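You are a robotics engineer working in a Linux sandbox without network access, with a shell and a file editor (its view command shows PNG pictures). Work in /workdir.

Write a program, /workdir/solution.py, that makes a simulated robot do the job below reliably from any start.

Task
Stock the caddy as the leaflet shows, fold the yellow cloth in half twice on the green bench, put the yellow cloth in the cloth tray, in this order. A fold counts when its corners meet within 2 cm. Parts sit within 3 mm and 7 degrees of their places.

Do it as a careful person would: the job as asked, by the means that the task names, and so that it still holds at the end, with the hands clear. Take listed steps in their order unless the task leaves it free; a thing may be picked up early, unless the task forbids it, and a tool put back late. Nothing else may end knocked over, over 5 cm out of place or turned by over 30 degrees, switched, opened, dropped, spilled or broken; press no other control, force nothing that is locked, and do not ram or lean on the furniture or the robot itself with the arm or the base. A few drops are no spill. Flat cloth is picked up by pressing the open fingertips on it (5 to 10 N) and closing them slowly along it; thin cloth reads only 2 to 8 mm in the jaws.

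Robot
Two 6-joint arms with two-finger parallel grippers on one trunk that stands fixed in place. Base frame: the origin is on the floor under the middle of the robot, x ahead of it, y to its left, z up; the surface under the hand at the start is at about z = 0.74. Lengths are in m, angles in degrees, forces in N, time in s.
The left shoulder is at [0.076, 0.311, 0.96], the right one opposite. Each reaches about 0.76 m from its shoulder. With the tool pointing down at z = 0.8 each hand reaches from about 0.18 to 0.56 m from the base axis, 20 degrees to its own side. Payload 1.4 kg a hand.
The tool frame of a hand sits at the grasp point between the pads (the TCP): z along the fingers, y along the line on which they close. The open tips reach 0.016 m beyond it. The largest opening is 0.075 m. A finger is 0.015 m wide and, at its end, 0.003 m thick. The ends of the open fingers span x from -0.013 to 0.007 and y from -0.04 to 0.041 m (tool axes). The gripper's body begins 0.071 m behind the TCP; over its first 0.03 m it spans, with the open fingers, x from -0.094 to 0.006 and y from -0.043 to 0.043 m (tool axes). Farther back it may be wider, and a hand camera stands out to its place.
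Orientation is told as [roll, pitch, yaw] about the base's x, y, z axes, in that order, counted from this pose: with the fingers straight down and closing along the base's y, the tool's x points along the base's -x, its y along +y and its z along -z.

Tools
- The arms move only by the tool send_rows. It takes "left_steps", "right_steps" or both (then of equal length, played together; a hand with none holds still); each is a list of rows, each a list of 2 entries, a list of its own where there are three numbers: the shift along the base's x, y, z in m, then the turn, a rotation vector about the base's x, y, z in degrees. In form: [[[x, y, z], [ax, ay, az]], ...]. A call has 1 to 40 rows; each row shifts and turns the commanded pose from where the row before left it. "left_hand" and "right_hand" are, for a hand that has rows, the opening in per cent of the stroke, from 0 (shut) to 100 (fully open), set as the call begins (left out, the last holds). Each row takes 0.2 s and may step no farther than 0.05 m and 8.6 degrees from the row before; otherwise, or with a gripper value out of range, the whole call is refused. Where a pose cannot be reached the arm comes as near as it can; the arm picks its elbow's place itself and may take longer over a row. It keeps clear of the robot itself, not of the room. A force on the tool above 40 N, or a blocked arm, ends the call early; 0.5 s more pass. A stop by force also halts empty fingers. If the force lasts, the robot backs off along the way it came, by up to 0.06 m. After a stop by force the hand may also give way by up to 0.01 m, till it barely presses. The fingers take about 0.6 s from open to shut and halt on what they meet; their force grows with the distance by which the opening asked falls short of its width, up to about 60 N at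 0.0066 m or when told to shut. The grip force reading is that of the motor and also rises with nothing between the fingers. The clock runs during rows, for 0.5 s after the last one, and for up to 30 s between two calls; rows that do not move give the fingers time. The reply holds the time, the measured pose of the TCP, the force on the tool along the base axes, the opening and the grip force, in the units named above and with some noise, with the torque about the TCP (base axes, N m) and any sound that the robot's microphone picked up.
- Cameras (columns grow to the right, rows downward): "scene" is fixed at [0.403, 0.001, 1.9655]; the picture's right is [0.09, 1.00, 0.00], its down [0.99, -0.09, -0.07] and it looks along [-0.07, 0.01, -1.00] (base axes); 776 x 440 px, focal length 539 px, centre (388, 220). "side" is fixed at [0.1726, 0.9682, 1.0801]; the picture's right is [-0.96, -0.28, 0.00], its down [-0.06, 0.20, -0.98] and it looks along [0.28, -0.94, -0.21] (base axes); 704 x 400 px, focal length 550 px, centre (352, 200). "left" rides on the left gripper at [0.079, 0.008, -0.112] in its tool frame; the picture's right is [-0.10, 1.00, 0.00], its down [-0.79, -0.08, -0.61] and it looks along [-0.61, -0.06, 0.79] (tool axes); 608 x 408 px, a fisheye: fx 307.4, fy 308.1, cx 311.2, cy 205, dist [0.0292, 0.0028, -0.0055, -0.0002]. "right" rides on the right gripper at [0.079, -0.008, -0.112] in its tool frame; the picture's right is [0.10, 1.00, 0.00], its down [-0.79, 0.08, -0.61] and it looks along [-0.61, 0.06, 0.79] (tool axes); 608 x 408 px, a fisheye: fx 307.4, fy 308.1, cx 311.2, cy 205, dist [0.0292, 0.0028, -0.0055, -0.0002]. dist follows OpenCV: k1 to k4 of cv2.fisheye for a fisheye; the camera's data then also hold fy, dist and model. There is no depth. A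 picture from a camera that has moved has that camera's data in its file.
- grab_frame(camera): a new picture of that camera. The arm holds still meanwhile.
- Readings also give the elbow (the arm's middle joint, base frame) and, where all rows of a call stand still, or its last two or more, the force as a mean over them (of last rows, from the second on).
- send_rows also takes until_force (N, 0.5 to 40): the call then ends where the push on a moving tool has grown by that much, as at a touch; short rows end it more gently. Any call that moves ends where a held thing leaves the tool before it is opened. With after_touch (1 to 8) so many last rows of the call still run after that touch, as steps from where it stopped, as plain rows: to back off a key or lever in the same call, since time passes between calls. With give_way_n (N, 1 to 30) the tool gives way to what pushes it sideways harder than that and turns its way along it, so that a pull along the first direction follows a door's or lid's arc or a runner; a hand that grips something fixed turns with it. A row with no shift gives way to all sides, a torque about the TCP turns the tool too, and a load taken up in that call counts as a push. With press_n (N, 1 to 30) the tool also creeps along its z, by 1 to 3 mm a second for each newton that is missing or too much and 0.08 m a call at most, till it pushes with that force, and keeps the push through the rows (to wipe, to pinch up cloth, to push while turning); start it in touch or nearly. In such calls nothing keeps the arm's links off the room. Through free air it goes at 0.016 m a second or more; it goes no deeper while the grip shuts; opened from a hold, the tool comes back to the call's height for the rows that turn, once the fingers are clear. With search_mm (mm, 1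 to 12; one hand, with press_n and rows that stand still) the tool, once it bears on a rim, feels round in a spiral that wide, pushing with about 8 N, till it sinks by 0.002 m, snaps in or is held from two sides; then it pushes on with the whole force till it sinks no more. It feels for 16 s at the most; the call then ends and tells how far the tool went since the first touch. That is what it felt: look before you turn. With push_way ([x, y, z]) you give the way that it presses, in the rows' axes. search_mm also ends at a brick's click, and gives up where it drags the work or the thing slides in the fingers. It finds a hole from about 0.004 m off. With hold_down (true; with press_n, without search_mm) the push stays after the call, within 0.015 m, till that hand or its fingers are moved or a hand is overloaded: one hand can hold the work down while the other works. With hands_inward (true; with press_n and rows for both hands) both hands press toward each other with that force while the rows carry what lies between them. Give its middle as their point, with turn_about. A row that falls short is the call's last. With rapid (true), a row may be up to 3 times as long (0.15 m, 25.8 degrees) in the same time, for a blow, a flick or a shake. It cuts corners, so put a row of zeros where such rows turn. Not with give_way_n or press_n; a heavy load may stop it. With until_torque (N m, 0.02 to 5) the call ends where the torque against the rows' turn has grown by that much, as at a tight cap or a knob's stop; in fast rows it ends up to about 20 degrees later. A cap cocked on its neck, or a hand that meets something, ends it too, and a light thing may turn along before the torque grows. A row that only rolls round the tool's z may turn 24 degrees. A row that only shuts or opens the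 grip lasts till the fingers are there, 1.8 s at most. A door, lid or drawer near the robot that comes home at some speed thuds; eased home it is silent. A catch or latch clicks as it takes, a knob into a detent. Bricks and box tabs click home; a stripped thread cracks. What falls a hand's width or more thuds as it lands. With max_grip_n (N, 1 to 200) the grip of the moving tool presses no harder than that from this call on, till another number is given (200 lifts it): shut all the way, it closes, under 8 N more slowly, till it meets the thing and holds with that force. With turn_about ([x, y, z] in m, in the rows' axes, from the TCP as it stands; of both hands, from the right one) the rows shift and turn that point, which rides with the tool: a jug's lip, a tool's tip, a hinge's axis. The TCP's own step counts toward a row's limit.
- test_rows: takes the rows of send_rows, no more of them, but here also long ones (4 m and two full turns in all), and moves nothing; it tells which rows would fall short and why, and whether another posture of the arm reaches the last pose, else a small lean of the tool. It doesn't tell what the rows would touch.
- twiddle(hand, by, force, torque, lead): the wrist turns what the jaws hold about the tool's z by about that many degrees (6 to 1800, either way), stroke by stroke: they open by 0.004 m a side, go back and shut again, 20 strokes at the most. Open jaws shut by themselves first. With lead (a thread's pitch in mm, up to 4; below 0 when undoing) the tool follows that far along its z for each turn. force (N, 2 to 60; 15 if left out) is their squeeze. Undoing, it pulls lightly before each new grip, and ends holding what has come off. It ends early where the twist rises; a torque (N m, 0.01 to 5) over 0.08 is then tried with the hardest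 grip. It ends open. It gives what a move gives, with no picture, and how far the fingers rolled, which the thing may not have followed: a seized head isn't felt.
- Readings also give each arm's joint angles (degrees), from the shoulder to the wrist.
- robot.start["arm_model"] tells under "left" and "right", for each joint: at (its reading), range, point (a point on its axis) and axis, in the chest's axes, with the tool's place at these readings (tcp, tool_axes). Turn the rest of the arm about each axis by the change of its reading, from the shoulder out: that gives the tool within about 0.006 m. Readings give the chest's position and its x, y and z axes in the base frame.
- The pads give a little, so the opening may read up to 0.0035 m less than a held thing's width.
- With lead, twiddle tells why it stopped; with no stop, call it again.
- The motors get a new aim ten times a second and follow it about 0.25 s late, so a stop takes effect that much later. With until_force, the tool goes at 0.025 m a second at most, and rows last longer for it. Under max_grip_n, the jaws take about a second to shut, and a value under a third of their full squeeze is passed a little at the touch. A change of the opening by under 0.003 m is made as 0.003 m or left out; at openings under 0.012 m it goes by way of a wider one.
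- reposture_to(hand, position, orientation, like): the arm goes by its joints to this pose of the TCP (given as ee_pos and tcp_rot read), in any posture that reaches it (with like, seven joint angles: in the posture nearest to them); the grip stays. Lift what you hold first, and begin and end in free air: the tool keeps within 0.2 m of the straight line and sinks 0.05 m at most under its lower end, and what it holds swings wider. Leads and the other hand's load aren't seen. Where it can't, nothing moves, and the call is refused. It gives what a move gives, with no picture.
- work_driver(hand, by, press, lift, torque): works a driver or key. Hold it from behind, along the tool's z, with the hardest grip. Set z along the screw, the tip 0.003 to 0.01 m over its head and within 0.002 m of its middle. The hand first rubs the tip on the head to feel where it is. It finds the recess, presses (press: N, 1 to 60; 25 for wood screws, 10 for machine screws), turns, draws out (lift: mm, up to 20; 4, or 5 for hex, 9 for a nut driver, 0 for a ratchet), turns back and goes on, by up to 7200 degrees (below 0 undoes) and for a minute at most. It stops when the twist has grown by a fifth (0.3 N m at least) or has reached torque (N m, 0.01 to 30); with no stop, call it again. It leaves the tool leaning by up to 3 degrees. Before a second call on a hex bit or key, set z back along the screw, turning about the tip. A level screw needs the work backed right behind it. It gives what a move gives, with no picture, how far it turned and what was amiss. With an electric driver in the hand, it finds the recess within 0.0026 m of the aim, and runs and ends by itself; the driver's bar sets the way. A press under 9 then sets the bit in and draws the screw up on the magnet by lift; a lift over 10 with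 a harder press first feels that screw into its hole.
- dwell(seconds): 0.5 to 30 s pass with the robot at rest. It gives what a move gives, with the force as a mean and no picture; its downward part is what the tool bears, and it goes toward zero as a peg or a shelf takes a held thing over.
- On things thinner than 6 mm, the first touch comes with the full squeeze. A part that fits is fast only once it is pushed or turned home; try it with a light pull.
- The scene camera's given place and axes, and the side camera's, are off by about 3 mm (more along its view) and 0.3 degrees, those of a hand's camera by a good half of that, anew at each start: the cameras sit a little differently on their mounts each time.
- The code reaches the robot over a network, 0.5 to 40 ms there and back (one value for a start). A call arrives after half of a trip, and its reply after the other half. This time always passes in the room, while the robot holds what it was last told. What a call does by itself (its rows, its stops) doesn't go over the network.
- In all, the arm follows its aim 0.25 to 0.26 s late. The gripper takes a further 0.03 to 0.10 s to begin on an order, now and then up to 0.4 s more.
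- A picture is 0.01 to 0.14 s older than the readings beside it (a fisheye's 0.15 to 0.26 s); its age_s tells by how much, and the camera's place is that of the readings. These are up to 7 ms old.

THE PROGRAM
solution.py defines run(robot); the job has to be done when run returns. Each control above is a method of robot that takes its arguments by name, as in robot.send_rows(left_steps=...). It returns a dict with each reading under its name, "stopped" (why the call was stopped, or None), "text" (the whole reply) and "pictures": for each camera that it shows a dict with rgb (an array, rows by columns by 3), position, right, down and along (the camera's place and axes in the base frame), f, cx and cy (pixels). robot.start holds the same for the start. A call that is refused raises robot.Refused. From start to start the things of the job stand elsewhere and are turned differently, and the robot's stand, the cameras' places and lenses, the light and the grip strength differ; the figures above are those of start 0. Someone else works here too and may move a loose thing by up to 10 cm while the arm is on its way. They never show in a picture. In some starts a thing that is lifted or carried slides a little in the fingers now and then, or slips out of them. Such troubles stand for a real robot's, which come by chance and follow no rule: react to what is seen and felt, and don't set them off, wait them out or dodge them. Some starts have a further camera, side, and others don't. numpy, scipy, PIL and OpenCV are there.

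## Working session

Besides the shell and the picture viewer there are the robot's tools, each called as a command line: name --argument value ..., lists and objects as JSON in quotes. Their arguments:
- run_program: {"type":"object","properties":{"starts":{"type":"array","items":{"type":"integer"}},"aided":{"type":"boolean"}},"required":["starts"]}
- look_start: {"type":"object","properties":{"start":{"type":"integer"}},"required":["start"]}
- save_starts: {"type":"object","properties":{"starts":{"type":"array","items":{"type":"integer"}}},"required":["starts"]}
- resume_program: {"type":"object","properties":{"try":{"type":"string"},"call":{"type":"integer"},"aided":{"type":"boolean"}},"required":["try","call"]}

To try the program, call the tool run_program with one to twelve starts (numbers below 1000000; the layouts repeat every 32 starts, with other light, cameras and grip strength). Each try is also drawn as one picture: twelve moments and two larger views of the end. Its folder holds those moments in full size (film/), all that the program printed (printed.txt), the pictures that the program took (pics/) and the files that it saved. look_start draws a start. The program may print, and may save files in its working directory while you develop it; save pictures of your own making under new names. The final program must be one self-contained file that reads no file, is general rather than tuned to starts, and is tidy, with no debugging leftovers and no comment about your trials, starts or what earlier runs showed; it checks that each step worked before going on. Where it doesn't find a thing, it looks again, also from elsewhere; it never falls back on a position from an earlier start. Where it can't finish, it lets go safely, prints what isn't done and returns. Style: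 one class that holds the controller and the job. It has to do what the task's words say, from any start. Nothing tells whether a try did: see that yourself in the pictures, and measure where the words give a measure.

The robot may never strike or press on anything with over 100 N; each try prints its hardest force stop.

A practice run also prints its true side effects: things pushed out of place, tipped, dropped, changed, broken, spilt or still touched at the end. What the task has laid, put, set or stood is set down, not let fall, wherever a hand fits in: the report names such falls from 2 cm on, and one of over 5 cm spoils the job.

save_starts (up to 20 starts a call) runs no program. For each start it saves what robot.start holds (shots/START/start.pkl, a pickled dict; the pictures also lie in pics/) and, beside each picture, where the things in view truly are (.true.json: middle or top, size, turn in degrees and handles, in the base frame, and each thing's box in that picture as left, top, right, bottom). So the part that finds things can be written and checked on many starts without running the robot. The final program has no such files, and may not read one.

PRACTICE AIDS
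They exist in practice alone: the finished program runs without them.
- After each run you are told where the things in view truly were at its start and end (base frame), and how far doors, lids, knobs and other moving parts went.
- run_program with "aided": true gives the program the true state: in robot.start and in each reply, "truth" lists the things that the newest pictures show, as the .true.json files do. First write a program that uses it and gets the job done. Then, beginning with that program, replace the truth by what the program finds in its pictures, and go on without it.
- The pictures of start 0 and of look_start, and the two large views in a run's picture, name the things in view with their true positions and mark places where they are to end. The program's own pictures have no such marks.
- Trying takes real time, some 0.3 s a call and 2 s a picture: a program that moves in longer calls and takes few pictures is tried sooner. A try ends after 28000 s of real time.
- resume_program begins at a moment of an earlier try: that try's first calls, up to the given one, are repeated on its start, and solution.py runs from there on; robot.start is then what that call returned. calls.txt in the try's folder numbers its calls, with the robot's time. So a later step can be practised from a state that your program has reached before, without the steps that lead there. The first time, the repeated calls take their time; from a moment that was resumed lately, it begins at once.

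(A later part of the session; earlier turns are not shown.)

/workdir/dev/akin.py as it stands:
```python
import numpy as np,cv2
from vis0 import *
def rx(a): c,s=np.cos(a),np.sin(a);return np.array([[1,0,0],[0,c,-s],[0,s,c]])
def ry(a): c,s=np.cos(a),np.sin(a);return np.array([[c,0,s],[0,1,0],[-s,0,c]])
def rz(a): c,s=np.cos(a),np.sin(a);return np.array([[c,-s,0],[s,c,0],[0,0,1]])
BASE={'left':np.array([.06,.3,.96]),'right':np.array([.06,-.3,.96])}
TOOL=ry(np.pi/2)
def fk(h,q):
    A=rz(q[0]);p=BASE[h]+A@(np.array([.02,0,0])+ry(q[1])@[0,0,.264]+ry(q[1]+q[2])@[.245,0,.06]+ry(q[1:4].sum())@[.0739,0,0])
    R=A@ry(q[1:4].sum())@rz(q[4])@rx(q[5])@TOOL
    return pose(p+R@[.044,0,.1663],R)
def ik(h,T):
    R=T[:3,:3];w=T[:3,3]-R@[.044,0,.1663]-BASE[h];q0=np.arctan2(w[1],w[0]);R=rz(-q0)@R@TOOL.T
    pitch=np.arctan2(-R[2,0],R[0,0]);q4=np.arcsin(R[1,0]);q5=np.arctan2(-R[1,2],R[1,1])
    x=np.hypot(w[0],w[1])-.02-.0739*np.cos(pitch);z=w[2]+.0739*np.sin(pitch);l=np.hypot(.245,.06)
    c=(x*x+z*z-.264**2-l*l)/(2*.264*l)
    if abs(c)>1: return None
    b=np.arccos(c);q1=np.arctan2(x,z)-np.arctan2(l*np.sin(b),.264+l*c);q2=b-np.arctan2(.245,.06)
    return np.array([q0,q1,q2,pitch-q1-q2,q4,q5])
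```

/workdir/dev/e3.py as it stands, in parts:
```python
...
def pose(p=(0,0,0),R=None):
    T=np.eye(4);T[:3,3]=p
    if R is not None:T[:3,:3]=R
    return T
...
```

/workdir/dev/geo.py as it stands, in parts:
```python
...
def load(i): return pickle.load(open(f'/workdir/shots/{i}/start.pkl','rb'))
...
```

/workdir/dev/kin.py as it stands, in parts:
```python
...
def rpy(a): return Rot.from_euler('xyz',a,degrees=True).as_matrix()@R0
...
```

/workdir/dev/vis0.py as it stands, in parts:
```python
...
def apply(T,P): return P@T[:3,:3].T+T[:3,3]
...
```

```bash
cd /workdir/dev; cat > an7b.py <<'E'
from akin import *;import pickle
from kin import rpy
np.set_printoptions(precision=2,suppress=True,linewidth=220,formatter={'float':lambda x:'%6.2f'%x})
D=np.radians(1);h='left'
def twist(A,B): return np.r_[A[:3,3]-B[:3,3],Rot.from_matrix(A[:3,:3]@B[:3,:3].T).as_rotvec()]
def jac(h,q): return np.stack([twist(fk(h,q+1e-5*e),fk(h,q))/1e-5 for e in np.eye(6)],1)
log=pickle.load(open('../runs/007_start0/log.pkl','rb'))
X=np.array([q-c for c,q,r,p,t in log]);Y=np.array([jac(h,q).T@np.r_[r['left_ft_force'],r['left_wrist_torque']] for c,q,r,p,t in log])
for j in range(6):
    a=np.polyfit(X[:,j],Y[:,j],1);print(j,a,np.std(Y[:,j]-np.polyval(a,X[:,j])),np.corrcoef(X[:,j],Y[:,j])[0,1])
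log=pickle.load(open('../runs/006_start0/log.pkl','rb'))
for k,m,r in log:
    if k=='still' or (k=='go' and m['tag']==''):
        for h in ['left','right']:
            if h+'_steps' in m['kw']:
                q=ik(h,pose(r[h+'_ee_pos'],rpy(r[h+'_tcp_rot'])));print(m['tag'],h,q/D,jac(h,q).T@np.r_[r[h+'_ft_force'],r[h+'_wrist_torque']])
res=pickle.load(open('../runs/007_start0/reach.pkl','rb'));import re
h='left'
for qs,r in res:
    if 'body' in r['text'] or ('fall' in r['text'] and 'other' not in r['text']):
        k=int(re.search(r'\(row (\d+)',r['text']).group(1));T=fk(h,qs[k]);print(k,qs[k]/D,'tcp',T[:3,3],'cam',apply(T,np.array([.079,.008,-.112])),'w',apply(T,np.array([-.044,0,-.166])),'b',apply(T,np.array([-.097,0,-.08])),r['text'].split('(')[1][:75])
E
python3 an7b.py
```

```text
0 [ 33.77   0.02] 0.19587013735043962 0.6291592660211989
1 [ -7.59   0.05] 0.3715683494658896 -0.22869872416223935
2 [ 93.55   0.01] 0.6492301110402072 0.7600607298681679
3 [-25.50   0.15] 0.6119084008176033 -0.32247389747494787
4 [  8.62   0.01] 0.11580832378862027 0.42238264419287486
5 [  5.63   0.01] 0.04005059526425994 0.6057409502103435
 left [-37.60  48.66 -36.91  50.65  11.71 -20.17] [  0.18  -0.01   0.58   0.68   0.04   0.10]
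 right [  9.59  43.59 -29.52  61.80  -1.55   3.78] [ -0.31   1.09   2.76   2.42  -0.11  -0.07]
 left [-35.50  64.20 -34.27  33.48  11.34 -18.52] [ -0.08   0.84   2.06   1.82   0.04   0.09]
 right [  9.28  61.14 -29.76  44.49  -1.53   3.67] [ -0.03   0.89   2.52   2.26   0.02   0.05]
press left [-35.47  65.52 -34.34  29.98  11.32 -18.44] [  0.04  -1.38  -0.24   0.40   0.09   0.01]
close left [-35.44  66.59 -34.85  25.64  11.29 -18.18] [ -0.41  -4.01  -1.63   0.09   0.03  -0.00]
firm left [-35.47  66.62 -34.90  25.60  11.43 -18.19] [ -0.19  -4.46  -2.07  -0.15   0.10   0.02]
press right [  9.26  62.33 -29.61  42.04  -1.59   3.63] [  0.36  -1.04   0.13   0.69   0.05   0.04]
close right [  9.20  62.74 -30.02  40.44  -1.62   3.35] [  0.36  -3.81  -1.39   0.47   0.12   0.07]
firm right [  9.20  62.74 -30.02  40.44  -1.62   3.35] [  0.07  -3.96  -1.48   0.46   0.01   0.05]
 left [-54.95  31.64  24.04  15.12  16.17 -37.79] [ -0.36   0.01  -0.21  -0.19  -0.26  -0.12]
 right [  7.53  19.00  44.03  14.77  -0.19   1.79] [  0.10  -0.50  -0.91  -0.50   0.11   0.06]
9 [ 13.33 -32.67  54.94  38.34  -2.99   4.55] tcp [  0.26   0.34   0.91] cam [  0.14   0.33   0.97] w [  0.22   0.34   1.08] b [  0.31   0.35   1.03] row 9: the arm would meet the robot's body; short by 0.008 m and 1.0 degree
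12 [ 50.14 -24.02  50.88  55.97   2.64 -20.07] tcp [  0.16   0.41   0.90] cam [  0.12   0.32   1.00] w [  0.17   0.43   1.07] b [  0.19   0.49   0.99] row 12: the arm would meet the robot's body; short by 0.008 m and 3.0 degre
7 [-54.14  22.40  49.06  -7.62  26.43 -27.64] tcp [  0.29   0.07   0.77] cam [  0.17   0.11   0.81] w [  0.23   0.07   0.92] b [  0.32   0.04   0.89] row 7: the arm would meet the robot's body; short by 0.022 m and 3.0 degree
11 [ 48.88  20.21  67.14 -39.30  10.21 -10.24] tcp [  0.25   0.55   0.76] cam [  0.18   0.43   0.79] w [  0.21   0.47   0.91] b [  0.26   0.56   0.88] row 11: the arm would meet the robot's body; short by 0.007 m and 2.0 degre
10 [  6.95 -16.53  71.86  13.44  25.45 -42.93] tcp [  0.24   0.37   0.81] cam [  0.17   0.27   0.87] w [  0.22   0.32   0.98] b [  0.27   0.40   0.93] row 10: the arm would meet the robot's body; short by 0.007 m and 2.0 degre
10 [  7.11   5.93  63.41   8.94   1.20  -8.14] tcp [  0.25   0.32   0.77] cam [  0.16   0.30   0.86] w [  0.26   0.33   0.94] b [  0.33   0.34   0.87] row 10: the arm would meet the robot's body; short by 0.016 m and 3.0 degre
10 [ 15.10  10.26  67.30  21.69 -34.03  94.14] tcp [  0.21   0.28   0.76] cam [  0.20   0.41   0.81] w [  0.22   0.34   0.92] b [  0.23   0.25   0.88] row 10: the arm would meet the robot's body; short by 0.015 m and 5.0 degre
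11 [-58.13  30.18  28.15  25.92   8.66 -58.81] tcp [  0.23   0.01   0.77] cam [  0.13   0.02   0.86] w [  0.24   0.01   0.94] b [  0.31   0.01   0.86] row 11: the arm would meet the robot's body; short by 0.023 m and 1.0 degre
11 [-54.89  24.03  62.11 -40.61   7.77  -7.10] tcp [  0.27   0.03   0.76] cam [  0.18   0.13   0.78] w [  0.21   0.09   0.91] b [  0.28   0.02   0.88] row 11: the arm would meet the robot's body; short by 0.013 m and 2.0 degre
10 [ 13.82 -33.49  57.53  34.15  -2.82   4.10] tcp [  0.27   0.35   0.91] cam [  0.14   0.33   0.96] w [  0.22   0.34   1.07] b [  0.31   0.35   1.03] row 10: the arm would meet the robot's body; short by 0.008 m and 1.0 degre
12 [-24.64  14.15  56.77   6.86  -0.89   4.08] tcp [  0.27   0.20   0.76] cam [  0.18   0.26   0.85] w [  0.28   0.20   0.93] b [  0.34   0.17   0.86] row 12: the arm would meet the robot's body; short by 0.004 m and 0.0 degre
8 [-47.44  22.97  35.71  19.25  15.21 -44.91] tcp [  0.29   0.07   0.78] cam [  0.18   0.08   0.86] w [  0.27   0.07   0.95] b [  0.35   0.07   0.89] row 8: the arm would meet the robot's body; short by 0.004 m and 0.0 degree
12 [ 49.84  12.52  65.05 -15.08  13.04 -23.43] tcp [  0.21   0.51   0.76] cam [  0.18   0.40   0.82] w [  0.20   0.47   0.93] b [  0.22   0.56   0.88] row 12: the arm would meet the robot's body; short by 0.014 m and 4.0 degre
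9 [-34.59  -9.68  61.75  25.45  -6.86  29.47] tcp [  0.22   0.19   0.82] cam [  0.18   0.29   0.91] w [  0.22   0.19   0.99] b [  0.25   0.13   0.92] row 9: the arm would meet the robot's body; short by 0.007 m and 2.0 degree
10 [  6.30   7.82  62.27   1.72   7.17 -20.90] tcp [  0.29   0.33   0.77] cam [  0.19   0.28   0.85] w [  0.28   0.32   0.94] b [  0.35   0.36   0.88] row 10: the arm would meet the robot's body; short by 0.003 m and 1.0 degre
11 [ -5.56 -35.69  55.26  65.12 -19.18  72.30] tcp [  0.18   0.27   0.90] cam [  0.17   0.38   0.98] w [  0.18   0.29   1.08] b [  0.20   0.21   1.01] row 11: the arm would meet the robot's body; short by 0.01 m and 3.0 degree
10 [-13.39   1.65  68.58  15.34  -2.44  47.88] tcp [  0.22   0.29   0.77] cam [  0.18   0.37   0.88] w [  0.23   0.26   0.94] b [  0.26   0.21   0.86] row 10: the arm would meet the robot's body; short by 0.009 m and 2.0 degre
12 [ 63.00 -57.19  76.56  18.90 -19.82  14.97] tcp [  0.19   0.46   0.90] cam [  0.08   0.38   0.90] w [  0.11   0.40   1.03] b [  0.19   0.46   1.03] row 12: the arm would meet the robot's body; short by 0.016 m and 4.0 degre
10 [-37.51  12.08  60.89 -10.23   2.12  -3.95] tcp [  0.28   0.13   0.77] cam [  0.18   0.21   0.83] w [  0.25   0.15   0.94] b [  0.32   0.11   0.88] row 10: the arm would meet the robot's body; short by 0.008 m and 1.0 degre
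9 [ 13.52   6.18  63.20  -1.36   4.65 -11.09] tcp [  0.29   0.36   0.78] cam [  0.19   0.32   0.85] w [  0.27   0.35   0.95] b [  0.35   0.39   0.89] row 9: the arm would meet the robot's body; short by 0.008 m and 2.0 degree
6 [-28.81  15.44  50.43  21.00  21.55 -51.67] tcp [  0.28   0.21   0.77] cam [  0.18   0.16   0.85] w [  0.28   0.18   0.94] b [  0.34   0.22   0.88] row 6: the arm would meet the robot's body; short by 0.007 m and 2.0 degree
```

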